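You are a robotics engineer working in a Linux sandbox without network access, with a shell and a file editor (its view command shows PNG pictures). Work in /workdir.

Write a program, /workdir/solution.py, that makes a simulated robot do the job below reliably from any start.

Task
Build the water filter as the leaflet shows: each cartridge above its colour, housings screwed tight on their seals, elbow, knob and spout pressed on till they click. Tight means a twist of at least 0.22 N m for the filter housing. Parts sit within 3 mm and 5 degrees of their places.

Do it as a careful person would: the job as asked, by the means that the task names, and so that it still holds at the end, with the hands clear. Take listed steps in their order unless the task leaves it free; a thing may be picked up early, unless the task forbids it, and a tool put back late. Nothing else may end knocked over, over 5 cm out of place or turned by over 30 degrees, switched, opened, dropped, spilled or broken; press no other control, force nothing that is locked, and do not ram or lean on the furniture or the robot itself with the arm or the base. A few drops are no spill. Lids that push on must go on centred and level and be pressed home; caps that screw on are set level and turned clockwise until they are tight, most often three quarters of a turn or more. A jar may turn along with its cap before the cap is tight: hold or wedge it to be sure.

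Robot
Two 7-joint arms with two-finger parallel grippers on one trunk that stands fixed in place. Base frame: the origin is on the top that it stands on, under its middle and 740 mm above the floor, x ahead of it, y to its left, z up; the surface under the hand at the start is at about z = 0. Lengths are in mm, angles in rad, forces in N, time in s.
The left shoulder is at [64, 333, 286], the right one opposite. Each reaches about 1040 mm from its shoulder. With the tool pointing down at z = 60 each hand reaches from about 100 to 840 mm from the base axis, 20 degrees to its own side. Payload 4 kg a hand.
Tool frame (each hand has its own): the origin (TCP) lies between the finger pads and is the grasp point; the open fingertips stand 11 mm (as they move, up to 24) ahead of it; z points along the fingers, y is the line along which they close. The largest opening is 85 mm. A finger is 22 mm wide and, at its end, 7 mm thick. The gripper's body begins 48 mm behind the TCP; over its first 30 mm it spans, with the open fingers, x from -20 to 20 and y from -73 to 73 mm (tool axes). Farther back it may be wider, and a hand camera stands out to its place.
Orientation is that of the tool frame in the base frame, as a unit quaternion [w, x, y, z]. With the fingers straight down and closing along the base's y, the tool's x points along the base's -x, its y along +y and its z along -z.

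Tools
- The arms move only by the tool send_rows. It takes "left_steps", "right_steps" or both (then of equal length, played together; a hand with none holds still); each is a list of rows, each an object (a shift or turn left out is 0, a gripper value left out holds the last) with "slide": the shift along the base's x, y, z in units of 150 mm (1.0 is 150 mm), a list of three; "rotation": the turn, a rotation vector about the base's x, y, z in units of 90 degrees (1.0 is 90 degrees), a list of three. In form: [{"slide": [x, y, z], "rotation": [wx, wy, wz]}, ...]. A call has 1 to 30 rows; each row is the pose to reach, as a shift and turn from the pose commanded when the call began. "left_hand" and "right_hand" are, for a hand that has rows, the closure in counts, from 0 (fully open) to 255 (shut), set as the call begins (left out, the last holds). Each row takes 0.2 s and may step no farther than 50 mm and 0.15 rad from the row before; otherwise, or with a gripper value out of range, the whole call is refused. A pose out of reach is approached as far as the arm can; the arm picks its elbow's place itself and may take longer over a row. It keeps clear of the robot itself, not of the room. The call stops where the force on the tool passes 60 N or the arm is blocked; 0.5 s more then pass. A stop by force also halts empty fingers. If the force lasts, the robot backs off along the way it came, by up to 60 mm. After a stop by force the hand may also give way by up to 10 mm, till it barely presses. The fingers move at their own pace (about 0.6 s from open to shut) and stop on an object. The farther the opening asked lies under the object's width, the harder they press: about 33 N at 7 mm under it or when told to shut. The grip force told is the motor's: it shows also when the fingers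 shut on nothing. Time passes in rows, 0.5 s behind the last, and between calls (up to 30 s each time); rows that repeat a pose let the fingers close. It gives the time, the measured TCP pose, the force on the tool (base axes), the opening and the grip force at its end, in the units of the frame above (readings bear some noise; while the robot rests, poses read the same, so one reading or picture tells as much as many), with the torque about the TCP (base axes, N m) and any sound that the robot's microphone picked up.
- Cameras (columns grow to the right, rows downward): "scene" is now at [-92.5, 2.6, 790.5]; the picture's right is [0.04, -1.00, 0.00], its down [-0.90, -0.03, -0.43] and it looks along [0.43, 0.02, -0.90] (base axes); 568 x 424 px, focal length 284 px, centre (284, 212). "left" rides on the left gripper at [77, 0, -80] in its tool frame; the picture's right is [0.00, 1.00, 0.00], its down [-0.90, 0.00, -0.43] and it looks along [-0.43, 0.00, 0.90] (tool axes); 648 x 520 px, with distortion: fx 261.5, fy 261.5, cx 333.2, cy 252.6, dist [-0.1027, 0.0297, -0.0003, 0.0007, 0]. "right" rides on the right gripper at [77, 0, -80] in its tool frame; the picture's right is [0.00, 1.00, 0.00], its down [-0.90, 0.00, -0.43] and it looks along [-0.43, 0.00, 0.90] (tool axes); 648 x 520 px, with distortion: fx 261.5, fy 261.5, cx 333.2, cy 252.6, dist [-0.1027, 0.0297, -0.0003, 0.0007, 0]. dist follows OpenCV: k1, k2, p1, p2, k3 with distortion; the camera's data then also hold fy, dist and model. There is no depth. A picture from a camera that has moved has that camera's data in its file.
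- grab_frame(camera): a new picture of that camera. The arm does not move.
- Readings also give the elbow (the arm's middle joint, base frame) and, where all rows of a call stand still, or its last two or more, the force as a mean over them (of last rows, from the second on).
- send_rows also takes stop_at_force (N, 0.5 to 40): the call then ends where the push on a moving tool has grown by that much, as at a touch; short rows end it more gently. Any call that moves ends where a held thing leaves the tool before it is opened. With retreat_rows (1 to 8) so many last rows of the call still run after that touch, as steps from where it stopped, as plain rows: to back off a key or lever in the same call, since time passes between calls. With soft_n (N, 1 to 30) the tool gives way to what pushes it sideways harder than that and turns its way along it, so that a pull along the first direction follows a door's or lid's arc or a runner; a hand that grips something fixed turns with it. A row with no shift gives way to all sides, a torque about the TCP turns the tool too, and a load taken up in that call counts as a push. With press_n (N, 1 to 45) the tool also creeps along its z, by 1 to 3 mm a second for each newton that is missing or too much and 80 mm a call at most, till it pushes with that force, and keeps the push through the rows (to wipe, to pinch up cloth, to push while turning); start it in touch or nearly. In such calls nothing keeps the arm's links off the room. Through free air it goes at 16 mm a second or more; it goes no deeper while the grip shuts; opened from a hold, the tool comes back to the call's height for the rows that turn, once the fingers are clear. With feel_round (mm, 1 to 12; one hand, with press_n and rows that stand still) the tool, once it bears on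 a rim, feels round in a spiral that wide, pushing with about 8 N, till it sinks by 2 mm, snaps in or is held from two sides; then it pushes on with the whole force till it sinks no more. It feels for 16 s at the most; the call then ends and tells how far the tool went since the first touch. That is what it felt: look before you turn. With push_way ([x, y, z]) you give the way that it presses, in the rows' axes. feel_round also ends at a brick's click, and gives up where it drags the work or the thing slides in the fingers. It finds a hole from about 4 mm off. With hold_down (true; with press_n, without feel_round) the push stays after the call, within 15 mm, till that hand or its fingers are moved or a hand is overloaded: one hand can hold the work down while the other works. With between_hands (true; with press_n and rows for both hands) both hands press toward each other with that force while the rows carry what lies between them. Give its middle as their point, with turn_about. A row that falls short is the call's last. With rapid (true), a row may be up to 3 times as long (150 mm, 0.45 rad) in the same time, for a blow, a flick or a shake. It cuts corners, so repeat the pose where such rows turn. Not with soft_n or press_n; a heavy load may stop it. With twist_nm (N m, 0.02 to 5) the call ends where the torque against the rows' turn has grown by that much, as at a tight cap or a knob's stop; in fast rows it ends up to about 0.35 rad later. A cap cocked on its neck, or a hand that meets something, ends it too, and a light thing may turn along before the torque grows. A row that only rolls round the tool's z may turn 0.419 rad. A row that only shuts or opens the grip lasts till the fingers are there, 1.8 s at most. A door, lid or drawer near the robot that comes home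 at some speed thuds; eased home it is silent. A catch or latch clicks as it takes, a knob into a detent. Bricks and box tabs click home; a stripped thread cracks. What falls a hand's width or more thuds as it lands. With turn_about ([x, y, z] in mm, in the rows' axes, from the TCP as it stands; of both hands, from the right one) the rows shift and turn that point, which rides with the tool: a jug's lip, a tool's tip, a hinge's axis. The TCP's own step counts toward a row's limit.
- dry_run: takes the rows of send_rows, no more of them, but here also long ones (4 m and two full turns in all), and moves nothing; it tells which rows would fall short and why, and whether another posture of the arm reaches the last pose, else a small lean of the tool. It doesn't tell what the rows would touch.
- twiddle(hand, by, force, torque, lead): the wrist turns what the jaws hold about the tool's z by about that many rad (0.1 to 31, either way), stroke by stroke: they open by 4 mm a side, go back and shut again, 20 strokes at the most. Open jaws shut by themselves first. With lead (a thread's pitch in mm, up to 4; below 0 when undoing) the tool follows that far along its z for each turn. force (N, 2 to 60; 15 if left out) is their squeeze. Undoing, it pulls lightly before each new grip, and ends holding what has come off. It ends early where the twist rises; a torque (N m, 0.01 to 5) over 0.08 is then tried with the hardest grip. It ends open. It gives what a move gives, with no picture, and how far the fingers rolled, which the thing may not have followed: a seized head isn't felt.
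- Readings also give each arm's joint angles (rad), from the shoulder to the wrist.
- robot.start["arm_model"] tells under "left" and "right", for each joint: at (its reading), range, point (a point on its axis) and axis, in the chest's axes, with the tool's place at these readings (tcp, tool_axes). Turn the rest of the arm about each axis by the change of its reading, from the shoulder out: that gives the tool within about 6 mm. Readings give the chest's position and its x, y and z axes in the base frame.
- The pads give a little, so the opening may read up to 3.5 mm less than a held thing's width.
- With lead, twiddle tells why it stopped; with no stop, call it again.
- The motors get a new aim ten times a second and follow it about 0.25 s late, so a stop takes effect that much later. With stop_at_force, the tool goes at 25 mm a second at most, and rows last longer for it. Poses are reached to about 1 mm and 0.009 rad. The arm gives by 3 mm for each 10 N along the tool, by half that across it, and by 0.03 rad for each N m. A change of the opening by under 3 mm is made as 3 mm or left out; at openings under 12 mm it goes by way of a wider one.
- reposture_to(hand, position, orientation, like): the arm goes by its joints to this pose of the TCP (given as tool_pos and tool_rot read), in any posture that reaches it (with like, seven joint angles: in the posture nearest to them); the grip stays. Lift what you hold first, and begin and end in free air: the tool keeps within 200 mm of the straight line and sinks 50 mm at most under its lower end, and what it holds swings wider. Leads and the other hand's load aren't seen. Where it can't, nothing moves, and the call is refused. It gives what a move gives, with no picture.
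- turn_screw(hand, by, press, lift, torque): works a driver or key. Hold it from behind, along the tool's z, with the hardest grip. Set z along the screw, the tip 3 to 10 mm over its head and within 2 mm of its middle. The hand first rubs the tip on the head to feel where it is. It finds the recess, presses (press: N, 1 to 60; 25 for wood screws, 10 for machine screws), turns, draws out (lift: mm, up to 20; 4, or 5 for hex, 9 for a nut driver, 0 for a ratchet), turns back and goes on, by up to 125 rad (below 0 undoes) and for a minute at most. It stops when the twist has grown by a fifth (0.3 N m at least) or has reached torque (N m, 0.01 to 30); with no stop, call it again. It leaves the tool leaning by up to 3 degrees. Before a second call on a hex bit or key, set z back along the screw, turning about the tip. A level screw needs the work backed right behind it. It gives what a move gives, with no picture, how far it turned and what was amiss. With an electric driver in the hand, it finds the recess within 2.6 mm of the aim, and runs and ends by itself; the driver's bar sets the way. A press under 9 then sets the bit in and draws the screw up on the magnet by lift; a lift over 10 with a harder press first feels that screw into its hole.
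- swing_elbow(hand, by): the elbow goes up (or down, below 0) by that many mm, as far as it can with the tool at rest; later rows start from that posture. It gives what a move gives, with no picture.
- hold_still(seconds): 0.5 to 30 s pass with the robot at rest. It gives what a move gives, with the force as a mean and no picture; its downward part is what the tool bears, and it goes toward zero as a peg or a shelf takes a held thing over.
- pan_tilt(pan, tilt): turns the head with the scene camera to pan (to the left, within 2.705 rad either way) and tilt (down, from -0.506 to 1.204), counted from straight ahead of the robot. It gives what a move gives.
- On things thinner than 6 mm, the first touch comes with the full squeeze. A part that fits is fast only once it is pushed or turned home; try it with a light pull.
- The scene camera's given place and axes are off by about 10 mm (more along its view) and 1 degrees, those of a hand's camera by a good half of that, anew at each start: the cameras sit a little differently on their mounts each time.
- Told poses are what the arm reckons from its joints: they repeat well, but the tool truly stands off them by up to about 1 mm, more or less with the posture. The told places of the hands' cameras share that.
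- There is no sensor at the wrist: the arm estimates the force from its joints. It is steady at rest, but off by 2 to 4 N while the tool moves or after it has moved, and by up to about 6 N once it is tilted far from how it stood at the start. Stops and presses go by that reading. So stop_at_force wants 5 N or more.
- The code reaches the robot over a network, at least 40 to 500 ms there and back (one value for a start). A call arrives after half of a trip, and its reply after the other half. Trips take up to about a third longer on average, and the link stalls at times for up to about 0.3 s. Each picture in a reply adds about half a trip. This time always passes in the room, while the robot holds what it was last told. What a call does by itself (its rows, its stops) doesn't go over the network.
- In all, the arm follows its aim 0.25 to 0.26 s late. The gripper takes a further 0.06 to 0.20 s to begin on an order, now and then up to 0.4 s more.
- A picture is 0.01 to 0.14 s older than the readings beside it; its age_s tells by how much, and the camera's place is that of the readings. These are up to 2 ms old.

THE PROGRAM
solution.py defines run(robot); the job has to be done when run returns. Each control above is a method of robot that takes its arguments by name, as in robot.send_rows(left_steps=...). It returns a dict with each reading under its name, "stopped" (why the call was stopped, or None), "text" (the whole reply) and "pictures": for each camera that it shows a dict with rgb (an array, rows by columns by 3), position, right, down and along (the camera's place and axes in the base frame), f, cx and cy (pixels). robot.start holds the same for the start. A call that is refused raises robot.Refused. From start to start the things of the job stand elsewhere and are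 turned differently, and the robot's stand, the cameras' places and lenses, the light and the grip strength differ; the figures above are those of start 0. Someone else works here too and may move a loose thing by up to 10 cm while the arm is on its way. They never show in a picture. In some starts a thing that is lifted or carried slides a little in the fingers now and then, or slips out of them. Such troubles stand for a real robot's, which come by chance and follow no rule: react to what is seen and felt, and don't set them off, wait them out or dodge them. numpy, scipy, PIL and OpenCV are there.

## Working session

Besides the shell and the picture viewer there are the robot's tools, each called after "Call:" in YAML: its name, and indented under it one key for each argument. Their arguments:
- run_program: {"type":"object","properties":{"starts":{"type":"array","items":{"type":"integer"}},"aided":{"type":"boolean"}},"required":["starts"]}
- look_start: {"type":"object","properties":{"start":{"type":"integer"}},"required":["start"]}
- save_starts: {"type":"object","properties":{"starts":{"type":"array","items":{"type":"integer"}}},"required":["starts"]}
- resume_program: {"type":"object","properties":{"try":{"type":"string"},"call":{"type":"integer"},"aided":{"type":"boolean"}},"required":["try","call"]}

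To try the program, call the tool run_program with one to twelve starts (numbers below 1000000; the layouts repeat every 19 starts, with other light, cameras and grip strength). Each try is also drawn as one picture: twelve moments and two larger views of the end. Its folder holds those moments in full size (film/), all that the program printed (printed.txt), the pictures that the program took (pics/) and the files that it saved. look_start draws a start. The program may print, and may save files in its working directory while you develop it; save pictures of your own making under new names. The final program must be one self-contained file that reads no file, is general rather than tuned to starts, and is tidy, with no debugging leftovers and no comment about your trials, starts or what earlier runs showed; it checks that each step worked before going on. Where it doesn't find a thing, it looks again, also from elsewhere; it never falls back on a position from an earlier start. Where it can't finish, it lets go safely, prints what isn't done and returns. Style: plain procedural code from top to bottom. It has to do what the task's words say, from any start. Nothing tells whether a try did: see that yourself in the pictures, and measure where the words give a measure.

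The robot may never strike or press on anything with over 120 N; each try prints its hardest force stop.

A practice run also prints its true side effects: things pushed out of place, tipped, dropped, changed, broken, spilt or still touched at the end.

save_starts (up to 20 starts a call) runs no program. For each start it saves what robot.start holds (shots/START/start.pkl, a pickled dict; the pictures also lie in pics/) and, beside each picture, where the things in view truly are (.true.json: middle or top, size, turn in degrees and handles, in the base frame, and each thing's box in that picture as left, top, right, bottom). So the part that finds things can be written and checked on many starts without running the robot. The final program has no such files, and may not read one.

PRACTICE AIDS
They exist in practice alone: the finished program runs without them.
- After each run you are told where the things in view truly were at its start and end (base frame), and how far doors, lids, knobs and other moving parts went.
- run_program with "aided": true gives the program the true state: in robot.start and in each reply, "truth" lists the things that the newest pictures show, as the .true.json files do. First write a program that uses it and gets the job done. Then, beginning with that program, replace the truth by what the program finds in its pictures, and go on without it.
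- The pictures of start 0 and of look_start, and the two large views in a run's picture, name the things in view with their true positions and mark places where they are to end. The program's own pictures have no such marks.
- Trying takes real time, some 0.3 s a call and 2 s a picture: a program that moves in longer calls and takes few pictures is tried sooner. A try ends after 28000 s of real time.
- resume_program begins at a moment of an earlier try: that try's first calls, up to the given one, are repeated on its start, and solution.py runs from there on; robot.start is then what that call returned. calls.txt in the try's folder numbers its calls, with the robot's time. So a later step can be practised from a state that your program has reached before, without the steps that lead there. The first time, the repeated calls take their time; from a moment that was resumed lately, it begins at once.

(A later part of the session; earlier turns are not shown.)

```bash
cd /workdir/dev; cat src/30_pictures.py src/32_fit.py
```

```text
# ---------------------------------------------------------------- pictures

MOUNT = shift(77, 0, -80) @ turn("y", -25.45) @ turn("z", 90)  # a hand camera's nominal place in the tool's frame
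COARSE = 3  # pixels to a cell of the picture of the robot itself


def ramp(values, low, high):
    return np.clip((values - low) / (high - low), 0, 1)


def robot_balls():
    """Spheres that fill the whole robot as it stands now."""
    balls = []
    for hand in HANDS:
        tool, points, axes = forward(hand, joints_of(hand))
        centres, radii = arm_balls(points, axes)
        own = np.vstack([hand_balls(width_of(hand)), [(0, y, -55, 13) for y in (-18, -9, 0, 9, 18)]])
        own = own[np.linalg.norm(own[:, :3] - MOUNT[:3, 3], axis=1) > own[:, 3] + 30]
        balls += [np.c_[centres[0], radii + 8], [[*points[0, 1], 75]],
                  np.c_[place(tool_pose(hand), own[:, :3]), np.maximum(own[:, 3], 2) + 1]]
    balls.append([(60, y, z, 52) for y in (330, -330) for z in range(35, 330, 35)])
    balls.append([(0, 0, 35, 52), (0, 0, 70, 50), (52, 0, 98, 30)] + [(15 - z / 4, 0, z, 34) for z in range(100, 700, 35)])
    return np.vstack(balls)


def make_view(camera, picture):
    """A picture with its camera, and its colours as they differ from the mat's."""
    told = shift(*picture["position"])
    told[:3, :3] = Rotation.from_matrix(np.array([picture["right"], picture["down"], picture["along"]]).T).as_matrix()
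    tool = tool_pose(camera) if camera in HANDS else None
    if camera in HANDS:
        told[:3, 3] = tool[:3, 3] + told[:3, :3] @ MOUNT[:3, :3].T @ MOUNT[:3, 3]
    logs = np.log(cv2.GaussianBlur(picture["rgb"].astype(np.float32), (0, 0), 0.8) + 6)
    light, red, blue = logs[..., 1], logs[..., 0] - logs[..., 1], logs[..., 2] - logs[..., 1]
    green = np.where(light > 4, -np.maximum(red, blue), -1)
    mat = green > np.percentile(green, 93) - 0.06
    S.tints[camera].append([np.median(red[mat]), np.median(blue[mat])])
    tint = np.median(S.tints[camera], 0)
    colour = np.dstack([light - np.median(light[mat]), red - tint[0], blue - tint[1]]).astype(np.float32)
    held = [(thing, tool_pose(hand) @ thing.in_hand) for hand, thing in S.held.items() if thing]
    return SimpleNamespace(camera=camera, told=told, colour=colour, rgb=picture["rgb"], robot=robot_balls(), shade=None, held=held,
                           tool=tool,  #dev
                           focus=np.array([picture["f"], picture.get("fy", picture["f"])]),
                           centre=np.array([picture["cx"], picture["cy"]]), dist=np.array(picture.get("dist", np.zeros(5))))


def look(camera):
    return make_view(camera, S.robot.grab_frame(camera=camera)["pictures"][camera])


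def eye(view):
    """The camera's pose, corrected for how it sits on its mount."""
    return view.told @ twist(S.mounts[view.camera])


def pixels(view, local):
    """Where points given in the camera's frame lie in the picture."""
    depth = np.maximum(local[..., 2], 1e-3)
    x, y = np.clip(local[..., 0] / depth, -3, 3), np.clip(local[..., 1] / depth, -3, 3)
    k1, k2, p1, p2, k3 = (float(k) for k in view.dist)
    r = x * x + y * y
    scale = 1 + r * (k1 + r * (k2 + r * k3))
    bent = [x * scale + 2 * p1 * x * y + p2 * (r + 2 * x * x), y * scale + p1 * (r + 2 * y * y) + 2 * p2 * x * y]
    return np.stack([v * float(f) + float(c) for v, f, c in zip(bent, view.focus, view.centre)], -1)


def sample(image, spots, outside=cv2.BORDER_REPLICATE):
    flat = spots.reshape(len(spots), -1, 2).astype(np.float32)
    return cv2.remap(image, flat, None, cv2.INTER_LINEAR, borderMode=outside).reshape(spots.shape[:-1] + image.shape[2:])


def shade(view):
    """For each cell of the picture, how far the camera sees before the robot is in the way."""
    if view.shade is None:
        rows, columns = np.mgrid[:view.rgb.shape[0]:COARSE, :view.rgb.shape[1]:COARSE]
        lens = np.array([[view.focus[0], 0, view.centre[0]], [0, view.focus[1], view.centre[1]], [0, 0, 1]])
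        flat = cv2.undistortPoints(np.dstack([columns, rows]).reshape(-1, 1, 2).astype(float), lens, view.dist)[:, 0]
        rays = unit(np.c_[flat, np.ones(len(flat))]).astype(np.float32)
        reach = np.full(len(rays), 5000, np.float32)
        for centre, radius in zip(place(inverse(eye(view)), view.robot[:, :3]), view.robot[:, 3]):
            limit = centre @ centre - radius ** 2
            if limit > 0 and centre[2] > -radius:
                along = rays @ centre.astype(np.float32)
                hit = np.flatnonzero(along > np.sqrt(limit))
                reach[hit] = np.minimum(reach[hit], along[hit] - np.sqrt(np.maximum(along[hit] ** 2 - limit, 0)))
        view.shade = cv2.erode(reach.reshape(rows.shape), np.ones((3, 3)))
    return view.shade


def sight(view, points):
    """Where points lie in the picture, and whether the camera sees them past the robot."""
    local = place(inverse(eye(view)).astype(points.dtype), points)
    spots = pixels(view, local)
    reach = cv2.remap(shade(view), (spots / COARSE).reshape(len(spots), -1, 2).astype(np.float32), None, cv2.INTER_NEAREST)
    inside = ((spots > 3) & (spots < np.array(view.rgb.shape[1::-1]) - 4)).all(-1) & (local[..., 2] > 10)
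    return spots, inside & (reach.reshape(inside.shape) ** 2 > (local * local).sum(-1))


# ---------------------------------------------------------------- fitting shapes to edges

CONTRAST = np.array([[1 / 3, 1 / 3, 1 / 3], [1.3, -1.3, 0], [0, -1.3, 1.3]], np.float32)
# Edges of one open finger in the tool's frame; the other finger's are their mirror images.
FINGER_EDGES = np.array([[(9.3, 42.8, 8.8), (9.3, 49.1, 8.9)], [(-7.5, 42.8, 10.7), (9.6, 42.9, 10.5)],
                         [(-11.9, 43, -25.1), (-11.7, 43.05, 9.7)], [(10.2, 49.2, 8.9), (10.3, 49.7, 2.7)],
                         [(6.2, 56.55, -9.9), (6, 56.75, -23)], [(8.15, 60.6, -33.05), (8.45, 65.4, -35.1)],
                         [(15.7, 19.1, -61.75), (16.15, 29.2, -50.1)], [(10.35, 9, -49.4), (9.85, 18.5, -49.15)],
                         [(12.1, 72.5, -45), (13.15, 74.4, -61.1)]])


def outline(view, piece, pose):
    """Points along the outline of a convex piece, and the outline's direction at each."""
    points = place(pose, piece.points)
    local = place(inverse(eye(view)), points[:, :3])
    points, local = points[local[:, 2] > 10], local[local[:, 2] > 10]
    if len(points) < 3:
        return points[:0], points[:0]
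    flat = local[:, :2] / local[:, 2:] * view.focus
    first = cv2.convexHull(flat.astype(np.float32), returnPoints=False)[:, 0]
    second = np.roll(first, -1)
    lengths = np.linalg.norm(flat[second] - flat[first], axis=1) + 1e-9
    ends = np.cumsum(lengths)
    count = int(np.clip(ends[-1] / 3, 4, 400))
    along = (np.arange(count) + 0.5) * ends[-1] / count
    k = np.searchsorted(ends, along)
    a, b, share = first[k], second[k], 1 - (ends[k] - along) / lengths[k]
    share = share * local[a, 2] / (share * local[a, 2] + (1 - share) * local[b, 2])
    tangents = unit(points[b] - points[a])
    keep = np.abs(tangents @ (pose @ piece.pose)[:3, 2]) >= (0.9 if piece.link else 0)
    return (points[a] + (points[b] - points[a]) * share[:, None])[keep], tangents[keep]


def covered(view, points, owners, kind, pose, skip):
    """Which points on a thing are hidden from the camera by its other pieces or by other things."""
    hidden = np.zeros(len(points), bool)
    rays = unit(eye(view)[:3, 3] - points)
    others = [(other.kind, at) for other, at in [(other, other.pose) for other in S.things] + view.held
              if other is not skip and at is not None]
    for number, (other, at) in enumerate([(kind, pose)] + others):
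        for index, piece in enumerate(SHAPES[other]):
            middle, size = (at @ piece.pose)[:3, 3], np.linalg.norm(piece.half)
            nearest = ((middle - points) * rays).sum(1)
            test = (np.linalg.norm(points + rays * np.maximum(nearest, 0)[:, None] - middle, axis=1) < size + 1) & ~hidden
            test &= (owners != index) | (number > 0)
            if test.any():
                steps = np.maximum(nearest[test, None] + np.linspace(-size, size, 16 if size < 60 else 90), 2)
                depth = depth_field(piece, at, points[test, None] + rays[test, None] * steps[..., None])
                hidden[test] = depth.min(1) < (0.3 if number else -0.2)
    return hidden


def search_edges(view, points, tangents, reach):
    """For points on expected edges: how far off the picture's edges lie, how strong they are, and the change
    of that distance as the points move."""
    to_camera = inverse(eye(view))
    spots, *moved = (pixels(view, place(to_camera, points + 0.01 * step)) for step in (0, tangents, *np.eye(3)))
    along = unit(moved[0] - spots)
    normals = np.c_[along[:, 1], -along[:, 0]]
    slopes = np.stack([((other - spots) * normals).sum(1) / 0.01 for other in moved[1:]], 1)
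    steps = np.arange(-reach - 1.5, reach + 1.6, 0.5)
    image = view.rgb.astype(np.float32)
    profile = sum(sample(image, (spots + k * along)[:, None] + steps[:, None] * normals[:, None]) for k in (-1, 0, 1)) / 3
    rise, steps = np.linalg.norm((profile[:, 4:] - profile[:, :-4]) @ CONTRAST.T, axis=2), steps[2:-2]
    peaks = (rise[:, 1:-1] >= rise[:, :-2]) & (rise[:, 1:-1] > rise[:, 2:])
    k = np.argmax(peaks * np.sqrt(rise[:, 1:-1]) * np.exp(-0.5 * (steps[1:-1] / reach) ** 2), 1) + 1
    a, b, c = (rise[np.arange(len(k)), k + d] for d in (-1, 0, 1))
    offsets = steps[k] + 0.25 * np.clip((a - c) / np.minimum(a - 2 * b + c, -1e-6), -2, 2)
    return SimpleNamespace(points=points, spots=spots, normals=normals, slopes=slopes, offsets=offsets,
                           weights=ramp(b, 7, 20) * peaks.any(1))


def edges_of(view, thing, pose, reach):
    """The picture's edges near those parts of a thing's outline that the camera should see, or None."""
    lines = [outline(view, piece, pose) for piece in SHAPES[thing.kind] + RIMS.get(thing.kind, [])]
    points, tangents = (np.vstack(v) for v in zip(*lines))
    owners = np.repeat(np.arange(len(lines)), [len(line[0]) for line in lines])
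    seen = sight(view, points)[1] if len(points) else np.zeros(0, bool)
    if seen.any():
        seen[seen] = ~covered(view, points[seen], owners[seen], thing.kind, pose, thing)
    return search_edges(view, points[seen], tangents[seen], reach) if seen.sum() > 3 else None


def all_edges(views, thing, pose, reach):
    """Pairs of a view and a thing's edges in it. The housings on the base count as part of it."""
    parts = [(thing, pose)] + [(part, pose @ part.seat) for part in S.things
                               if thing is S.base and part.kind == "housing" and part.seat is not None]
    pairs = [(view, edges_of(view, part, at, reach)) for view in views for part, at in parts]
    return [(view, edges) for view, edges in pairs if edges]


def motion_slopes(edges, frame):
    """The change of the edges' distances with a twist of the thing in this frame."""
    slopes, points = edges.slopes @ frame[:3, :3], place(inverse(frame), edges.points)
    return np.c_[slopes, np.cross(points, slopes) / 100]


def robust_step(slopes, offsets, weights, now, spread, tolerance):
    """The step that best explains the offsets, with outliers played down and with the unknowns held near zero."""
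    step, stiffness = np.zeros(len(now)), 1 / np.square(spread)
    for _ in range(4):
        trust = weights / (1 + ((offsets - slopes @ step) / tolerance) ** 2) ** 2
        step = np.linalg.solve(slopes.T @ (slopes * trust[:, None]) + np.diag(stiffness),
                               slopes.T @ (offsets * trust) - stiffness * now)
    return step


def middle_of(kind, pose):
    points = place(pose, points_of(kind))
    return (points.min(0) + points.max(0)) / 2


def apart(kind, pose, other):
    """How far a thing's middle at one pose lies from its middle at another."""
    return np.linalg.norm(middle_of(kind, pose) - middle_of(kind, other))


def distance_between(thing, other):
    if thing.pose is None or other.pose is None:
        return np.inf
    return np.linalg.norm(middle_of(thing.kind, thing.pose) - middle_of(other.kind, other.pose))


def fit(views, thing, pose, spread, reaches=(5, 4, 3, 2, 2), frame=None):
    """Moves a thing from this pose, as freely as the spread allows, onto its edges in the views.

    Gives the new pose and the share of its outline that lies on edges.
    """
    frame = shift(*middle_of(thing.kind, pose)) if frame is None else frame
    change, share = np.zeros(6), 0.0
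    for reach in reaches:
        now = frame @ twist(change) @ inverse(frame) @ pose
        found = [edges for _, edges in all_edges(views, thing, now, reach)]
        if not found:
            break
        slopes = np.vstack([motion_slopes(edges, frame @ shift(*change[:3])) for edges in found])
        offsets, weights = (np.concatenate(v) for v in zip(*[(edges.offsets, edges.weights) for edges in found]))
        step = robust_step(slopes, offsets, weights, change, spread, 0.4 + reach / 2)
        change = change + step
        share = (weights * (np.abs(offsets - slopes @ step) < 1.2)).sum() / max(len(weights), 15)
    return frame @ twist(change) @ inverse(frame) @ pose, share


def best_of(fits):
    """Of pairs of a pose and its share, the one that fits best."""
    return max(fits, key=lambda pair: pair[1])


def best_slide(views, thing, pose, across, along):
    """The pose slid over the table, by up to so much across and along its y, to where its outline meets the most edges."""
    grid = np.stack(np.meshgrid(np.arange(-across, across + 0.1, 0.75), np.arange(-along, along + 0.1, 0.75), 0), -1)
    slides = place(turn("z", heading(pose[:3, 1]) - 90), grid.reshape(-1, 3)).astype(np.float32)
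    score = -0.01 * np.linalg.norm(slides, axis=1)
    for view, edges in all_edges(views, thing, pose, 1):
        spots, image = pixels(view, place(inverse(eye(view)), edges.points[::2] + slides[:, None])), view.rgb.astype(np.float32)
        rise = sample(image, spots + edges.normals[::2]) - sample(image, spots - edges.normals[::2])
        score += np.sqrt(np.minimum(np.linalg.norm(rise @ CONTRAST.T, axis=2), 60)).sum(1)
    return shift(*slides[np.argmax(score)]) @ pose


def finger_edges(view):
    """Points along the open fingers' edges as the camera's mount is told to be, and the edges' directions."""
    lines = np.vstack([FINGER_EDGES, FINGER_EDGES[:, ::-1] * [1, -1, 1]])
    shares = [(line, k) for line in lines for k in np.arange(0.7, np.linalg.norm(line[1] - line[0]), 1.4)]
    tangents = np.array([unit(line[1] - line[0]) for line, _ in shares])
    points = np.array([line[0] for line, _ in shares]) + tangents * np.array([[k] for _, k in shares])
    tool = view.told @ inverse(MOUNT)
    return place(tool, points), tangents @ tool[:3, :3].T


def find_fingers(views):
    """A first guess of how a hand's camera sits on its mount, from where its pictures show the open fingers."""
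    view = views[0]
    light = np.mean([np.clip(other.colour[..., 0], -1.5, -0.3) for other in views], 0)
    light = cv2.GaussianBlur(light.astype(np.float32), (0, 0), 2)
    points, tangents = (v[::2] for v in finger_edges(view))
    normals = search_edges(view, points, tangents, 1).normals
    steps = np.arange(-21, 21.1, 1.5)
    shifts = np.stack(np.meshgrid(steps[4:-4], steps[4:-4], steps), -1).reshape(-1, 3)
    spots = pixels(view, place(inverse(view.told), points) - shifts[:, None])
    score = ((sample(light, spots + 3 * normals) - sample(light, spots - 3 * normals)) * (spots[..., 1] < len(light) - 3)).sum(1)
    S.mounts[view.camera] = np.r_[shifts[np.argmax(score)], 0, 0, 0]


def calibrate(views, things, reaches):
    """Fits the cameras' mounts, and the places of things that stand flat on the table, to all views at once."""
    cameras = list(S.mounts)
    spread = np.r_[np.tile([8, 8, 8, 1.5, 1.5, 1.5], len(cameras)), np.tile([50, 50, 0.001, 0.001, 0.001, 30], len(things))]
    for reach in reaches:
        slopes, offsets, weights = [], [], []
        for view in views:
            found = [(len(cameras) + k, edges_of(view, thing, thing.pose, reach)) for k, thing in enumerate(things)]
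            if view.camera in HANDS:
                points, tangents = finger_edges(view)
                found.append((None, search_edges(view, points, tangents, reach)))
                found[-1][1].weights *= 0.3 * (found[-1][1].spots[:, 1] < len(view.rgb) - 5)
            for k, edges in found:
                if edges:
                    rows = np.zeros((len(edges.offsets), len(cameras) + len(things), 6))
                    rows[:, cameras.index(view.camera)] = -motion_slopes(edges, eye(view))
                    if k:
                        rows[:, k] = motion_slopes(edges, things[k - len(cameras)].pose)
                    slopes.append(rows.reshape(len(rows), -1))
                    offsets.append(edges.offsets)
                    weights.append(edges.weights)
        now = np.r_[np.ravel([S.mounts[camera] for camera in cameras]), np.zeros(6 * len(things))]
        steps = robust_step(np.vstack(slopes), np.concatenate(offsets), np.concatenate(weights), now, spread, 0.4 + reach / 2)
        steps = steps.reshape(-1, 6)
        for camera, step in zip(cameras, steps):
            S.mounts[camera] = S.mounts[camera] + step
        for thing, step in zip(things, steps[len(cameras):]):
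            thing.pose = thing.pose @ twist(step)
    for view in views:
        view.shade = None
```

```bash
cd /workdir/dev; cat src/34_find.py src/36_survey.py
```

```text
# ---------------------------------------------------------------- finding things

PAINTS = ("bluish", "blue", "red", "orange", "white", "black", "grey")
LEVELS = (3, 8, 13, 19, 28, 44, 60, 77)  # heights at which the views are laid over each other
FINE_LEVELS = range(2, 110, 4)
CELL = 2.0
LYING = {"cartridge": (40, 16.5, 0, 0), "housing": (46, 26.3, 1.7, 0), "knob": (11.5, 13.2, 0, 0),
         "elbow": (21, 8.8, 0, 0), "spout": (60, 10.1, 4, 2.3)}  # the middle, its height, the pitch and the roll


def lying(kind, side=1):
    """How a part lies on the table, with its middle over the origin and its top end towards x."""
    middle, height, pitch, roll = LYING[kind]
    return shift(z=height) @ turn("y", 90 + pitch) @ turn("z", (90 - roll) * side) @ shift(z=-middle)


def resting_poses(kind):
    """The ways in which a thing may rest, each with the turns about the vertical that look different."""
    all_round = range(0, 360, 10)
    if kind in ("base", "board"):
        return [(np.eye(4), range(-45, 46, 3))]
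    if kind == "seal":
        return [(shift(z=z), [0]) for z in (0, RAIL_TOP)]
    if kind in ("elbow", "spout"):
        return [(lying(kind, side), range(0, 360, 6)) for side in (1, -1)]
    return [(np.eye(4), [0]), (lying(kind), all_round)]


def fallen_poses(kind):
    """The ways in which a thing that fell may lean on others, with its lowest point at height 0, and their turns."""
    tilts = {"seal": (0, 8, 16, 25, 35, 50, 70), "cartridge": range(0, 91, 15), "spout": range(60, 121, 15)}
    points, found = points_of(kind), []
    for tilt, roll in product(tilts.get(kind, range(0, 181, 20)), [0] if kind in ROUND else range(0, 360, 30)):
        rest = turn("y", tilt) @ turn("z", roll)
        turns = range(0, 360, 8 if kind == "spout" else 15) if tilt % 180 or kind not in ROUND else [0]
        found.append((shift(z=-place(rest, points)[:, 2].min()) @ rest, turns))
    return found


def paint_maps(view):
    """For each pixel, how surely it shows something other than the mat, and how well it matches each paint."""
    light, red, blue = np.moveaxis(view.colour, 2, 0)
    solid = np.maximum(ramp(np.hypot(red, blue), 0.05, 0.13), ramp(-light, 0.9, 1.2))
    bluish, deep = ramp(blue - red, 0.15, 0.28), ramp(blue - red, 0.42, 0.65)
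    warm, pink = ramp(red - blue, 0.3, 0.45), ramp(blue, -0.12, -0.03) * ramp(red, 0.35, 0.45)
    grey = ramp(red + blue, 0.08, 0.2) * (1 - bluish) * (1 - warm)
    return np.dstack([solid, ramp(blue - red, 0.1, 0.22), deep, warm * pink, warm * (1 - pink), grey * ramp(light, -0.45, -0.2),
                      grey * ramp(-light, 0.3, 0.6), grey * ramp(light, -0.8, -0.5)])


def unexplained(view, parts):
    """A mask of the pixels that show none of these parts."""
    mask = np.ones(view.rgb.shape[:2], np.uint8)
    for part in parts:
        for piece in SHAPES[part.kind]:
            local = place(inverse(eye(view)) @ part.pose, piece.points)
            if local[:, 2].min() > 20:
                cv2.fillConvexPoly(mask, cv2.convexHull(np.rint(pixels(view, local)).astype(np.int32)), 0)
    return cv2.erode(mask, np.ones((3, 3)))


def lay_over(views, low, high, cell, levels, known=()):
    """Adds up the views' paint maps, without the known parts, on level grids; the nearer views count more.

    Gives the sums and the weights.
    """
    x, y = np.meshgrid(np.arange(low[0], high[0], cell), np.arange(low[1], high[1], cell), indexing="ij")
    sums = np.zeros((len(levels), *x.shape, 1 + len(PAINTS)), np.float32)
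    weights = np.zeros(sums.shape[:-1], np.float32)
    for view in views:
        maps, mask = paint_maps(view), unexplained(view, known)
        for k, z in enumerate(levels):
            points = np.dstack([x, y, np.full(x.shape, z)]).astype(np.float32)
            spots, seen = sight(view, points)
            seen &= sample(mask, spots) > 0
            weight = seen * np.minimum(400 ** 2 / np.square(points - eye(view)[:3, 3].astype(np.float32)).sum(-1), 1.5)
            sums[k] += sample(maps, spots) * weight[..., None]
            weights[k] += weight
    return sums, weights


def paint_slices(views, low, high, levels=LEVELS):
    """For each level, cell and paint, how well the views agree that something of that paint is there."""
    known = [thing for thing in S.things if thing.kind in TAKES and thing.pose is not None]
    sums, weights = lay_over(views, low, high, CELL, levels, known)
    means = sums / (weights[..., None] + 0.01)
    paints = ramp(means[..., :1], 0.45, 0.9) * ramp(means[..., 1:], 0.1, 0.7)
    dull = (means[0, ..., 0] > 0.6) & (means[0, ..., 1 + PAINTS.index("orange")] < 0.5)
    wide = cv2.morphologyEx(cv2.medianBlur(dull.astype(np.uint8), 7), cv2.MORPH_OPEN, np.ones((71, 71), np.uint8))  # leaflets, walls
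    return SimpleNamespace(low=np.array(low), levels=np.array(levels), paints=paints, free=np.array([wide == 0] * len(levels)))


def claim(slices, thing):
    """Marks the cells that a thing fills, so that no other thing is sought there."""
    k, i, j = np.nonzero(slices.free & (slices.paints.max(-1) > 0.05))
    points = np.c_[slices.low + CELL * np.c_[i, j], slices.levels[k]]
    gap = np.full(len(points), FAR)
    gap_to_pieces(SHAPES[thing.kind], thing.pose, points, np.zeros(len(points)), gap)
    slices.free[k, i, j] = gap > 1.5


def stencils(thing, rest, heights):
    """For each paint of a thing, some points (x, y, level) inside what has that paint, the deepest first, and round it."""
    corners = place(rest, points_of(thing.kind))
    x, y = (np.arange(low - 12, high + 12, 1.5) for low, high in zip(corners.min(0)[:2], corners.max(0)[:2]))
    cells = np.stack(np.meshgrid(x, y, np.flatnonzero(heights < corners[:, 2].max() + 4)), -1).reshape(-1, 3)
    levels = cells[:, 2].astype(int)
    points = np.c_[cells[:, :2], heights[levels]]
    depths = np.array([depth_field(piece, rest, points) for piece in SHAPES[thing.kind]])
    if thing.kind == "spout":  # chrome mirrors the mat, but for a streak along its top
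        depths = np.array([depth_field(piece, shift(z=2) @ rest, points) + 0.5 for piece in SHAPES[thing.kind]])
        depths[1] += 5 * (depths[1] < 0.5)
    found = []
    for paint in thing.paints:
        depth = depths[np.resize(thing.paints, len(depths)) == paint].min(0)
        areas = np.bincount(levels, depth < 0.5)
        useful = areas[levels] >= 0.3 * areas.max()
        inside, around = (S.dice.permutation(np.flatnonzero(useful & test))[:100]
                          for test in (depth < 0.5, (depths.min(0) > 4) & (depth < 12)))
        found.append((paint, cells[inside[np.argsort(depth[inside])]], cells[around]))
    return found


def guesses(slices, thing, fallen=False):
    """The poses at which a thing best matches the slices, with their scores. A fallen thing may rest at any height."""
    _, rows, columns = slices.free.shape
    strides = [columns, 1, rows * columns]
    images = {paint: np.array([slices.paints[..., PAINTS.index(paint)]] * 2) for paint in thing.paints}
    for image in images.values():
        image[0] *= slices.free
    found = []
    for rest, turns in fallen_poses(thing.kind) if fallen else resting_poses(thing.kind):
        parts = stencils(thing, rest, slices.levels)
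        paint, (anchor, *_), _ = parts[-1]
        seeds = np.argwhere(images[paint][0, int(anchor[2]):][:14 if fallen else 1] > (0.6 if fallen else 0.3))
        starts = S.dice.permutation(seeds)[:2500, [1, 2, 0]]
        poses = [turn("z", angle) @ shift(*-anchor[:2]) for angle in turns]
        scores = np.zeros((len(poses), len(starts)))
        for score, pose in zip(scores, poses):
            for paint, *stencil in parts:
                for image, points, weight in zip(images[paint], stencil, (1, -0.8)):
                    steps = np.rint(place(pose, points) / [CELL, CELL, 1]).astype(int) @ strides
                    score += image.take((starts @ strides)[:, None] + steps, mode="clip").mean(1) * weight / len(parts)
        for _ in range(min(3, len(starts))):
            a, b = np.unravel_index(np.argmax(scores), scores.shape)
            spot = shift(*(slices.low + CELL * starts[b, :2]), slices.levels[starts[b, 2]] - slices.levels[0])
            found.append((scores[a, b], spot @ poses[a] @ rest))
            scores[:, np.linalg.norm(starts - starts[b], axis=1) < 25 / CELL] = -1
    return sorted(found, key=lambda pair: -pair[0])


def best_views(views, point, count):
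    """The nearest views that see this point."""
    seeing = [view for view in views if sight(view, point[None])[1][0]]
    return sorted(seeing, key=lambda view: np.linalg.norm(eye(view)[:3, 3] - point))[:count]


def play_of(thing, pose, slack):
    """How freely a resting thing may be fitted: it slides and turns, and a lying one may also rest askew."""
    if thing.fallen:
        return [slack, slack, 0.7, 2, 2, 4 * slack]
    askew = abs(pose[2, 2]) < 0.7 and thing.kind in ("elbow", "spout")
    return [slack, slack, 0.3, *[1.5] * 2, 4 * slack] if askew else [slack, slack, 0.01, 0.01, 0.01, 4 * slack]


def settle(thing, pose):
    """Takes note of a thing's pose; what sits on the base goes along with it."""
    thing.pose = pose
    for part in S.things:
        if part.seat is not None:
            part.pose = S.base.pose @ part.seat


def confirm(thing, views, slack=3, least=0.45):
    """Fits a thing where it is thought to rest, and tells whether the views show it there."""
    play, slid = play_of(thing, thing.pose, slack), best_slide(views, thing, thing.pose, 3 + 3 * slack, 3 + 3 * slack)
    pose, share = fit(views, thing, thing.pose, play, (8, 6, 4, 3, 2, 2))
    if apart(thing.kind, slid, pose) > 1.2:
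        other, more = fit(views, thing, slid, play, (4, 3, 2, 2))
        farther = apart(thing.kind, other, thing.pose) - apart(thing.kind, pose, thing.pose)
        pose, share = (other, more) if more > share + 0.04 + 0.012 * farther else (pose, share)
    note("confirm", thing, pose, share)  #dev
    if share > least:
        settle(thing, pose)
    return share > least


def best_match(thing, views, slices, fallen):
    """The best of the guesses for a thing once they are fitted to the views, and the share of its outline that fits."""
    options, fits = guesses(slices, thing, fallen), [(0, None, 0)]
    for score, pose in options[:10 if fallen else 6]:
        if score > max(0.3, options[0][0] - 0.2):
            play = [4, 4, 4, 15, 15, 15] if fallen else play_of(thing, pose, 4)
            pose, share = fit(best_views(views, middle_of(thing.kind, pose), 5), thing, pose, play)
            note(f"  guess {score:.2f} {fallen}", thing, pose, share)  #dev
            if share > (0.52 if score > 0.45 else 0.7):
                fits.append((score + share, pose, share))
    return max(fits, key=lambda found: found[0])[1:]


def free_slices(views, low, high, levels=LEVELS):
    slices = paint_slices(views, low, high, levels)
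    for thing in S.things:
        if thing.pose is not None:
            claim(slices, thing)
    return slices


def identify(things, views, slices, may_have_fallen=False):
    """Looks for missing things in the views, and sets the poses of those that are there."""
    for thing in things:
        thing.fallen = False
        pose, share = best_match(thing, views, slices, False)
        askew, more = best_match(thing, views, slices, True) if may_have_fallen and share < 0.85 else (None, 0)
        thing.fallen = more > share + 0.08
        thing.pose = askew if thing.fallen else pose
        if thing.pose is not None:
            claim(slices, thing)


def missing():
    return [thing for thing in S.things if thing.pose is None and thing not in S.held.values()]


def seems_gone(thing, view):
    """Whether the view shows bare mat where the thing should be."""
    spots, seen = sight(view, place(thing.pose, balls_of(thing.kind)[:, :3]))
    near = np.linalg.norm(thing.pose[:3, 3] - eye(view)[:3, 3]) < 400
    return near and seen.mean() > 0.6 and sample(paint_maps(view)[..., 0], spots[None, seen]).mean() < 0.3


# ---------------------------------------------------------------- looking round

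LEAN = 25.0  # how far the leaflets lean back
EVERYWHERE = (-100, -800), (900, 900)


def fence_in(wall, ahead):
    """Until the table has been seen from near: keeps the arms off the walls, high over the table, and short of
    the leaflets, which stand behind a base that is this far ahead."""
    S.wall = wall
    S.furniture = [block((ahead + 380, -900, 0), (1200, 900, 1200)), block((-100, -900, 0), (900, 900, 140)),
                   block((0, -900, 0), (400, 900, 330), shift(ahead + 80) @ turn("y", LEAN))]


def mat_edge(views):
    """How far the mat reaches to the left, where the wall stands."""
    sums, weights = lay_over(views, (100, 0), (600, 1000), 4, [0])
    mat = ndimage.binary_opening(sums[0, ..., 0] < 0.3 * weights[0], np.ones((9, 9)))
    return 4.0 * np.flatnonzero(mat.any(0)).max(initial=100)


def map_clutter(views, cell=6.0):
    """Maps the room taken by everything but the known things, as distances from it."""
    levels = np.arange(3, 200, 18.0)
    sums, weights = lay_over(views, *EVERYWHERE, cell, levels)
    solid = (sums[..., 0] >= 0.6 * weights) & (weights - sums[..., 0] < 1)
    edge = mat_edge(views)
    solid[:, :, int((edge - EVERYWHERE[0][1]) / cell) - 2:] = False
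    k, i, j = np.nonzero(solid)
    gap, points = np.full(len(k), FAR), np.c_[EVERYWHERE[0] + cell * np.c_[i, j], levels[k]]
    for thing in S.things:
        if thing.pose is not None:
            gap_to_pieces(SHAPES[thing.kind], thing.pose, points, np.zeros(len(k)), gap)
    solid[k, i, j] = gap > np.where(k == 0, 14, 0)
    heights = (levels[0] + 18 * (np.cumprod(solid, 0).sum(0) - 0.5)) * ndimage.binary_opening(solid[0], np.ones((2, 2)))
    tall = (heights > 70) & (heights < levels[-1])
    heights = np.maximum(heights, ndimage.maximum_filter(np.minimum(1.5 * heights * tall, 200) * (weights[0] > 0.5), 5))

    slope = np.tan(np.radians(LEAN))
    sheets = ndimage.maximum_filter1d(solid & (weights > 0), 2, axis=1, origin=-1)
    sheets[:, :int((S.base_place[0] - EVERYWHERE[0][0]) / cell)] = False
    sheets = np.all([ndimage.shift(sheet, (-round(z * slope / cell), 0), order=0, cval=1) for sheet, z in zip(sheets, levels)], 0)
    behind = np.maximum.accumulate(ndimage.binary_opening(sheets, np.ones((1, 8))), 0)
    behind = ndimage.minimum_filter1d(ndimage.maximum_filter1d(behind, 15, axis=1), 13, axis=1)
    heights = np.where(ndimage.maximum_filter(behind, (7, 5)), np.minimum(heights, 8), heights)
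    heights = np.where(behind, (np.cumsum(behind, 0) - 0.5) * cell / slope, heights)

    field = ndimage.distance_transform_edt((np.arange(75) + 0.5) * cell > heights[..., None], cell) - cell / 2
    S.clutter = SimpleNamespace(origin=np.r_[EVERYWHERE[0], cell / 2], cell=cell, field=field.astype(np.float32))
    S.dev_heights = heights  #dev
    S.wall, S.furniture = edge + 18, S.furniture[:1]


def camera_over(point, distance, lean, angle):
    """The tool pose that puts the hand's camera at that distance from a point, back along the fingers' line."""
    return shift(*point) @ turn("z", angle) @ turn("y", 180 - lean) @ shift(-MOUNT[0, 3], 0, -MOUNT[2, 3] - distance)


def look_from(hands, poses, costs):
    """A list with the view from the best of the tool poses, by the first hand that gets there; else an empty one."""
    for hand in hands:
        try:
            if not S.held[hand] and go_to_one_of(hand, poses, costs):
                return [look(hand)]
        except Setback as why:
            print("Could not get a view:", why)
    return []


def look_down(hands, x, y, height, facing=None):
    ways = [(lean, angle) for lean in (0, 20) for angle in range(0, 360, 30)]
    costs = [0.1 * lean + (0 if facing is None else 2 - 2 * np.cos(np.radians(angle - facing)) + 2 * abs(np.sin(np.radians(angle))))
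             for lean, angle in ways]
    return look_from(hands, [camera_over((x, y, 0), height, *way) for way in ways], costs)


def look_aslant(hands, frame, distance, sides, leans):
    """A list with a view of a frame's origin from its -x side. Earlier sides and leans are preferred."""
    ways = list(product(enumerate(sides), enumerate(leans), range(0, 360, 90)))
    poses = [frame @ turn("z", side) @ turn("y", -lean) @ camera_over((0, 0, 0), distance, 0, angle)
             for (_, side), (_, lean), angle in ways]
    return look_from(hands, poses, [0.8 * i + 2 * j + angle % 180 / 45 for (i, _), (j, _), angle in ways])


def hands_for(y):
    """The hands in the order in which they are asked to look at something."""
    return HANDS if y > 0.5 * S.base_place[1] else HANDS[::-1]


def scan_table(offset=0):
    """Views of all the places where parts may lie."""
    x, y = S.base_place
    views = []
    for hands, lanes in ((HANDS[::-1], [-330, -110]), (HANDS, [110, 300])):
        for ahead, facing in ((130 - offset, 0), ((200 + x) / 2 - offset, 180), (x + 70, 0)):
            for lane in lanes:
                views += look_down(hands, ahead, y + lane - offset, 390, facing)
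            lanes.reverse()
    return views


def table_limits():
    return (-80, S.base_place[1] - 520), (S.base_place[0] + 300, S.wall)


def find_base_from_head():
    """Raises the arms out of the way, and finds roughly where the base stands."""
    reach = max(forward("left", joints_of("left"))[1][0, :, 1].max() + 60, tool_pose("left")[1, 3] + 85)
    fence_in(max(reach, 455), 280)
    for hand in HANDS:
        park(hand)
    views = []
    for pans in ((0.55, -0.1), (0.9, 0.25, -0.5)):
        for pan in pans:
            call("pan_tilt", pan=pan, tilt=1.15)
            views.append(look("scene"))
        found = guesses(paint_slices(views, (0, -400), (700, 800)), S.base)
        note(f"head {found[0][0]:.2f} {found[1][0]:.2f} {mat_edge(views)}", S.base, found[0][1], 0)  #dev
        if found and found[0][0] > 0.55:
            S.base_place = found[0][1][:2, 3]
            fence_in(mat_edge(views), S.base_place[0])
            return
    raise Setback("the filter base is not in view")


def survey():
    """Learns how the hand cameras sit, where all things are and what else stands about."""
    views = []
    for offset in (0, 55, 110):
        views += scan_table(offset)
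        if S.base.pose is None or S.board.pose is None:
            for hand in {view.camera for view in views}:
                find_fingers([view for view in views if view.camera == hand])
            calibrate(views, [], (5, 3, 2))
            for thing in (S.base, S.board):
                thing.pose = next((pose for score, pose in guesses(paint_slices(views, *table_limits()), thing) if score > 0.6), None)
            if S.base.pose is None or S.board.pose is None:
                continue
            for along, reaches in ((60, (5, 4, 3)), (6, (3, 2, 2))):
                for thing in (S.base, S.board):
                    thing.pose = best_slide(best_views(views, thing.pose[:3, 3], 4), thing, thing.pose, 6, along)
                calibrate(views, [S.base, S.board], reaches)
        identify(missing(), views, free_slices(views, *table_limits()))
        if not missing():
            break
    if S.base.pose is None or S.board.pose is None:
        raise Setback("the filter base or the seal board was not found")
    map_clutter(views)
    for thing in S.things:  #dev
        note("found", thing, thing.pose, 0)  #dev
    note(f"mounts {S.mounts} wall {S.wall}")  #dev


def look_round(x, y):
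    """Views of a place on the table, from above and aslant from three sides."""
    views = look_down(hands_for(y), x, y, 330)
    for side in (0, 120, 240):
        views += look_aslant(hands_for(y), shift(x, y, 20) @ turn("z", side), 290, (0, 25, -25), (30, 22, 14))
    return views


def relocate(thing):
    """Finds the base or the board again after it has shifted, and tells whether that worked."""
    views = look_round(*thing.pose[:2, 3])
    starts = [thing.pose] + [pose for score, pose in guesses(paint_slices(views, *table_limits()), thing) if score > 0.5]
    fits = [fit(views, thing, best_slide(views, thing, pose, 8, 40), play_of(thing, pose, 3)) for pose in starts]
    pose, share = best_of(fits)
    note("relocate", thing, pose, share)  #dev
    if share > 0.45:
        settle(thing, pose)
    return share > 0.45


def check_loose_things(views):
    for thing in S.things:
        if thing.pose is not None and thing.seat is None:
            near = best_views(views, middle_of(thing.kind, thing.pose), 3)
            if len(near) > 1 and not confirm(thing, near) and any(seems_gone(thing, view) for view in near):
                lose(thing)


def likely_places(thing):
    """Where a lost thing is sought: at its last place, then wherever the whole table shows something like it."""
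    if thing.last_seen is not None:
        yield thing.last_seen
    views = scan_table(S.dice.uniform(0, 100))
    check_loose_things(views)
    places = []
    for score, pose in guesses(free_slices(views, *table_limits()), thing):
        spot = middle_of(thing.kind, pose)[:2]
        if len(places) < 3 and all(np.linalg.norm(spot - other) > 100 for other in places):
            places.append(spot)
    yield from places


def search(thing):
    """Finds a lost thing again, and any others that are missing and lie near it."""
    for spot in likely_places(thing):
        views = look_round(*spot)
        check_loose_things(views)
        identify(missing(), views, free_slices(views, spot - 200, spot + 200, FINE_LEVELS), True)
        if thing.pose is not None:
            note("refound", thing, thing.pose, thing.fallen)  #dev
            return
    raise Setback(f"the {thing.name} was not found")


def lose(thing):
    thing.pose, thing.seat, thing.last_seen = None, None, middle_of(thing.kind, thing.pose)[:2]


def read_bars():
    """The colours of the bars on the base's front, for each neck."""
    across, up = np.meshgrid(np.arange(-20, 21, 2.0), (9, 10, 11))
    points = np.array([place(S.base.pose, np.c_[np.full(up.size, -44.3), y + across.ravel(), up.ravel()]) for y in NECKS])
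    for y, distance in ((0, 280), (40, 220), (-40, 220), (0, 330)):
        for view in look_aslant(HANDS, S.base.pose @ shift(-45, y, 15), distance, (0, 30, -30, 55, -55), (40, 30, 22)):
            spots, seen = sight(view, points)
            seen &= ~covered(view, points.reshape(-1, 3), np.zeros(seen.size), "base", S.base.pose, S.base).reshape(seen.shape)
            light, red, blue = np.median(sample(view.colour, spots), 1).T
            warmth, orange = red - blue, int(np.argmax(red - blue))
            black, white = sorted(set(range(3)) - {orange}, key=lambda k: light[k])
            note(f"bars {light} {warmth} {seen.mean(1)}")  #dev
            if seen.mean(1).min() > 0.7 and warmth[orange] > warmth[white] + 0.15 and light[white] > light[black] + 0.25:
                return [{white: "white", black: "black", orange: "orange"}[k] for k in range(3)]
    raise Setback("the colour bars could not be read")
```

```bash
cd /workdir/dev; cat src/40_plan.py
```

```text
# ---------------------------------------------------------------- choosing grips

RISE = {"seal": 35, "cartridge": 40, "housing": 105, "knob": 35, "elbow": 35, "spout": 35}  # start of the way down
STEEPEST = {"seal": 0, "cartridge": 55, "housing": 0, "knob": 45, "elbow": 45, "spout": 75}  # tilt of the last grip
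# Ways to take a part: the frame of the pinch, the width there, how far the pinch lies behind the fingertips, how far
# a slanting hand is set aside, the fingers' tilts from the frame's z, the hand's turns round that axis, and a cost.
ALL_ROUND, FINELY, ACROSS, ASKEW = range(0, 360, 30), range(0, 360, 15), (90, 270), (75, 90, 105, 255, 270, 285)
TAKES = {
    "seal": [(shift(0, 22.5, 2.5) @ turn("x", -lean), 5, bite, 0, (0,), ALL_ROUND, cost)
             for lean, bite, cost in ((0, 2.2, 0), (20, 3, 0), (30, 3.2, 1.5))],
    "cartridge": [(shift(z=68), 33, 14, 0, (0, 20), ALL_ROUND, 0), (shift(z=60), 33, 12, 0, (40, 55, 70, 90), FINELY, 0),
                  (shift(z=40), 33, 12, 0, (90, 110, 130), FINELY, 1)],
    "housing": [(shift(z=76), 49, 13, 0, (0,), ALL_ROUND, 0), (shift(z=62), 49, 13, 0, (35, 45, 60, 75), FINELY, 0),
                (shift(z=48), 49, 13, 0, (90, 105, 120, 135), FINELY, 0)],
    "knob": [(shift(z=14), 26, 8, 0, (0, 20), ALL_ROUND, 0), (shift(z=13), 26, 7, 3, (32, 45, 60), ALL_ROUND, 0.5),
             (shift(z=12), 26, 8, 3, (90, 115, 135), ALL_ROUND, 1)],
    "elbow": [(shift(8.75, 0, 32.5), 34.5, 12, 0, (0, 15), ACROSS, 0), (shift(z=30), 17, 10, 0, (0,), (0, 180), 0.5),
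              (shift(8.75, 0, 32.5), 34.5, 8, 8.5, (30, 45, 65, 90, 115, 135), ACROSS, 0.3),
              (shift(z=20.6) @ turn("y", 90), 41.3, 8, 6, (50, 70, 90, 110, 130), ACROSS, 1.5)],
    "spout": [(shift(z=28), 23, 9, 5.5, (45, 60, 75, 90, 105, 120, 135), ASKEW, 0),
              (shift(z=30), 23, 8, 0, (50, 70), (0, 30, 60, 120, 150, 210, 240, 300, 330), 1),
              *[(shift(x, 0, z), 9, 7, 4, (70, 90, 110), ASKEW, 8 + x / 20) for x, z in ((0, 59), (0, 85), (52, 95))]],
}


def back(tools, distance):
    return tools @ shift(z=-distance)


def lowest(tools, balls):
    return (place(tools, balls[:, :3])[..., 2] - balls[:, 3]).min(-1)


@cache
def grips_of(kind):
    """For each way to take a part, its grips. Those of one family differ only by a turn round the part's axis."""
    lists = []
    for frame, width, bite, aside, tilts, turns, cost in TAKES[kind]:
        grips, bulk = [], hand_balls(width + 9)
        bulk = bulk[bulk[:, 2] < -15]
        for tilt, flip, a in product(tilts, (0, 180), turns):
            pinch = turn("z", a) @ frame if kind in ROUND else frame @ turn("z", a)
            tool = pinch @ turn("y", 180 - tilt) @ shift(aside * np.cos(np.radians(tilt)), 0, bite - tip_reach(width)) @ turn("z", flip)
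            centres = np.array([place(back(tool, distance), bulk[:, :3]) for distance in (0, 15, 30)])
            gap = min((depth_field(piece, np.eye(4), centres) - bulk[:, 3]).min() for piece in SHAPES[kind])
            if gap > 1 and (tilt or not flip or kind == "seal"):
                grips.append(SimpleNamespace(tool=tool, width=width, bite=bite, tilt=tilt, cost=cost + tilt / 45,
                                             family=(len(lists), tilt, flip, a * (kind not in ROUND))))
        lists.append(grips)
    return lists


def grip_gap(hand, thing, tools, width, opening, floor=1):
    """The least gap round the hand as it comes to these poses, or leaves them, with that opening."""
    if thing.kind == "seal":  # the fingertips may touch what it lies on
        tools = shift(z=3) @ tools
    wide = hand_balls(opening)
    gap = np.where((lowest(tools, np.vstack([wide, finger_balls(width)])) > floor) & (tools[:, 2, 2] < 0.1), FAR, -1.0)
    for distance in (0, 20, 45):
        alive = np.flatnonzero(gap > 0)
        if len(alive):
            centres = place(back(tools[alive], distance), wide[:, :3])
            gap[alive] = np.minimum.reduce([gap[alive], room_gap(centres, wide[:, 3], thing, table=False),
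                                            trunk_gap(centres, wide[:, 3], BESIDE[hand])])
    return gap


def picks_of(thing, pose, steepest=180, lean=0.55):
    """The ways, cheapest first, in which a hand can take a part that rests at this pose."""
    picks = {}
    for grips, hand in product(grips_of(thing.kind), HANDS):
        grips = [grip for grip in grips if grip.tilt <= steepest and (pose[2] @ grip.tool[:, 2]) < 0.1
                 and abs(pose[2] @ grip.tool[:, 1]) < (lean if abs(pose[2, 2]) < 0.995 or thing.kind == "seal" else 0.2)]
        if not grips:
            continue
        tools, width = pose @ np.array([grip.tool for grip in grips]), grips[0].width
        floor = lowest(tools, np.vstack([finger_balls(width + 15), finger_balls(width)]))
        shy = np.clip((1.3 - floor) / np.maximum(-tools[:, 2, 2], 0.1), 0, max(grips[0].bite - 4, 0))  # of the table
        tools[:, :3, 3] -= shy[:, None] * tools[:, :3, 2]
        costs, openings = np.full(len(grips), np.inf), np.zeros(len(grips))
        for spare, extra in ((13, 0),) if thing.kind == "seal" else ((24, 0), (15, 0.5), (9, 1.5)):
            gap = grip_gap(hand, thing, tools, width, width + spare)
            cost = np.where(gap > 1.5, extra + 0.3 * np.maximum(10 - gap, 0), np.inf)
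            openings[cost < costs] = width + spare
            costs = np.minimum(costs, cost)
        costs += [grip.cost for grip in grips] + 4 * np.abs(tools[:, 2, 1]) + 0.1 * shy
        clear = np.flatnonzero(np.isfinite(costs))
        for cost, index, joints in rank_ways(hand, [[back(t, 50), t, shift(z=50) @ t] for t in tools[clear]], costs[clear]):
            k = clear[index]
            picks.setdefault((hand, grips[k].family), SimpleNamespace(
                hand=hand, grip=grips[k], hold=back(grips[k].tool, shy[k]), opening=openings[k], joints=joints, cost=cost))
    return sorted(picks.values(), key=lambda pick: pick.cost)


def hooked(target, in_hand, tilt, beyond):
    """The tool's pose that holds a seal over a neck with its far side tilted down and set out beyond the neck,
    and with the inner fingertip just above the rim."""
    hold = inverse(in_hand)
    pinch = turn("z", heading(hold[:3, 3])) @ shift(24)
    tool = target @ pinch @ shift(-beyond) @ turn("y", -tilt) @ inverse(pinch) @ hold
    tip = np.array([(x, y * np.sign(in_hand[1, 3]), tip_reach(7)) for x in (-11, 11) for y in (3.6, 10.6)])
    return shift(z=target[2, 3] - place(tool, tip)[:, 2].min()) @ tool


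def choose_put(hand, thing, in_hand, width, targets, costs):
    """The best of these target poses for a part that the hand holds in this way."""
    tools = np.array(targets) @ inverse(in_hand)
    ends = np.array([hooked(target, in_hand, 7, 0) for target in targets]) if thing.kind == "seal" else tools
    gap = grip_gap(hand, thing, ends, width, width + 9, -1)
    clear = np.flatnonzero(gap > 1.5)
    ways = [[shift(z=RISE[thing.kind]) @ t, end, back(end, 50)] for t, end in zip(tools[clear], ends[clear])]
    for cost, index, joints in rank_ways(hand, ways, (costs + 0.3 * np.maximum(10 - gap, 0))[clear]):
        return SimpleNamespace(target=targets[clear[index]], joints=joints, cost=cost)
    return None


def choose_move(thing, picks, targets, costs):
    """The cheapest way for one hand to take a part with one of these picks to one of the targets."""
    best = None
    for pick in picks:
        if best and pick.cost + min(costs) + 1 > best.cost:
            break
        put = choose_put(pick.hand, thing, inverse(pick.hold), pick.grip.width, targets, costs)
        if put and (not best or pick.cost + put.cost < best.cost):
            best = SimpleNamespace(pick=pick, targets=targets, costs=costs, cost=pick.cost + put.cost, last=False)
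    return best


def turned_round(pose, step=30):
    return [pose @ turn("z", a) for a in range(0, 360, step)]


def free_spots(thing, count=3):
    """Places on the table, apart from each other, with room all round and in easy reach."""
    x, y = (v.ravel() for v in np.meshgrid(np.arange(130, 520, 15.0), S.base.pose[1, 3] + np.arange(-400, 360, 15.0)))
    room = np.full(len(x), np.inf)
    for z in (5, 40, 110):
        centres = np.c_[x, y, np.full(len(x), z)][:, None]
        gaps = [np.minimum(room_gap(centres, r, thing, table=False), trunk_gap(centres, r + 40)) for r in (0, FAR)]
        room = np.minimum(room, np.where(gaps[0] < FAR, gaps[0], FAR + gaps[1]))
    reach = np.array([np.hypot(x - 60, y - side) for side in (330, -330)])
    score = (room - 0.15 * np.maximum(reach - 620, 0).sum(0) - 0.2 * np.maximum(330 - reach, 0).sum(0)
             - 0.02 * np.linalg.norm(np.c_[x, y] - S.base.pose[:2, 3], axis=1))
    score[room < 45] = -np.inf
    spots = []
    while len(spots) < count and np.isfinite(score.max()):
        best = np.argmax(score)
        spots.append(shift(x[best], y[best]))
        score[np.hypot(x - x[best], y - y[best]) < 110] = -np.inf
    return spots


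def rests(thing, pose):
    """Where a part can be left between two grips: upright places, then ones where it lies on the same side as at
    this pose. Each is a list of like poses."""
    spots = free_spots(thing)
    if thing.kind == "seal":
        return [turned_round(shift(z=7) @ spot) for spot in spots], []
    if thing.kind in ROUND:
        upright = [turned_round(spot) for spot in spots]
    else:
        taken = [other.pose[:3, 3] for other in S.things if other.pose is not None and other is not thing]
        stands = [S.board.pose @ shift(0, y, STAND_TOP - STEM_LENGTH) for y in STANDS]
        upright = [[turned] for stand in stands for turned in turned_round(stand, 45)
                   if all(np.linalg.norm(stand[:3, 3] - point) > 15 for point in taken)]
    flat = [turned @ lying(thing.kind, 1 if pose[2, 1] * lying(thing.kind)[2, 1] > -0.5 else -1)
            for spot in spots for turned in turned_round(spot, 45)]
    return upright, [turned_round(rest, 180 if thing.kind in ROUND else 360) for rest in flat]


def resting_places(thing, pose):
    """All poses at which a part may be left for a while, and their costs."""
    upright, flat = rests(thing, pose)
    groups = (upright, 0 if thing.kind in ROUND else 8), (flat, 4)
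    places = [(rest, cost) for group, cost in groups for poses in group for rest in poses]
    return [rest for rest, _ in places], np.array([cost for _, cost in places], float)


def plan_clearing(thing):
    """A move that takes a part from where it is to a free place, or None."""
    targets, costs = resting_places(thing, thing.pose)
    return choose_move(thing, picks_of(thing, thing.pose), targets, costs) if targets else None


def gets_walled_in(thing):
    """Whether a part lies so near the base that it could not be gripped once the housings stand."""
    if (np.abs(place(inverse(S.base.pose), middle_of(thing.kind, thing.pose)[None])[0, :2]) > (160, 210)).any():
        return False
    furniture = S.furniture
    S.furniture = furniture + [turned([(27.2, DECK), (27.2, 131)], S.base.pose @ shift(y=y)) for y in NECKS]
    picks, S.furniture = picks_of(thing, thing.pose), furniture
    return len(picks) < 2


def plan_next_move(thing, goals):
    """The first move on the cheapest way to one of the goals, by way of up to three resting places; or None."""
    picks = picks_of(thing, thing.pose)
    targets, costs, steepest = goals, np.zeros(len(goals)), STEEPEST[thing.kind]
    best = choose_move(thing, [pick for pick in picks if pick.grip.tilt <= steepest], targets, costs)
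    if best:
        best.last = True
    upright, flat = rests(thing, thing.pose)
    for level, places in enumerate((upright + flat * (thing.kind == "spout"), flat, upright + flat), 1):
        if not picks or best and best.cost < picks[0].cost + 8 * level:
            break
        onward = []
        for poses in sorted(places, key=lambda poses: S.dice.random())[:24]:
            move = len(onward) < 6 and choose_move(thing, picks_of(thing, poses[0], steepest, 0.2)[:8], targets, costs)
            if move:
                onward.append((poses, move.cost + 5))
        if onward:
            targets = [pose for poses, _ in onward for pose in poses]
            costs, steepest = np.array([cost for poses, cost in onward for _ in poses]), 90
            move = choose_move(thing, picks, targets, costs)
            best = move if move and (not best or move.cost < best.cost) else best
    return best
```

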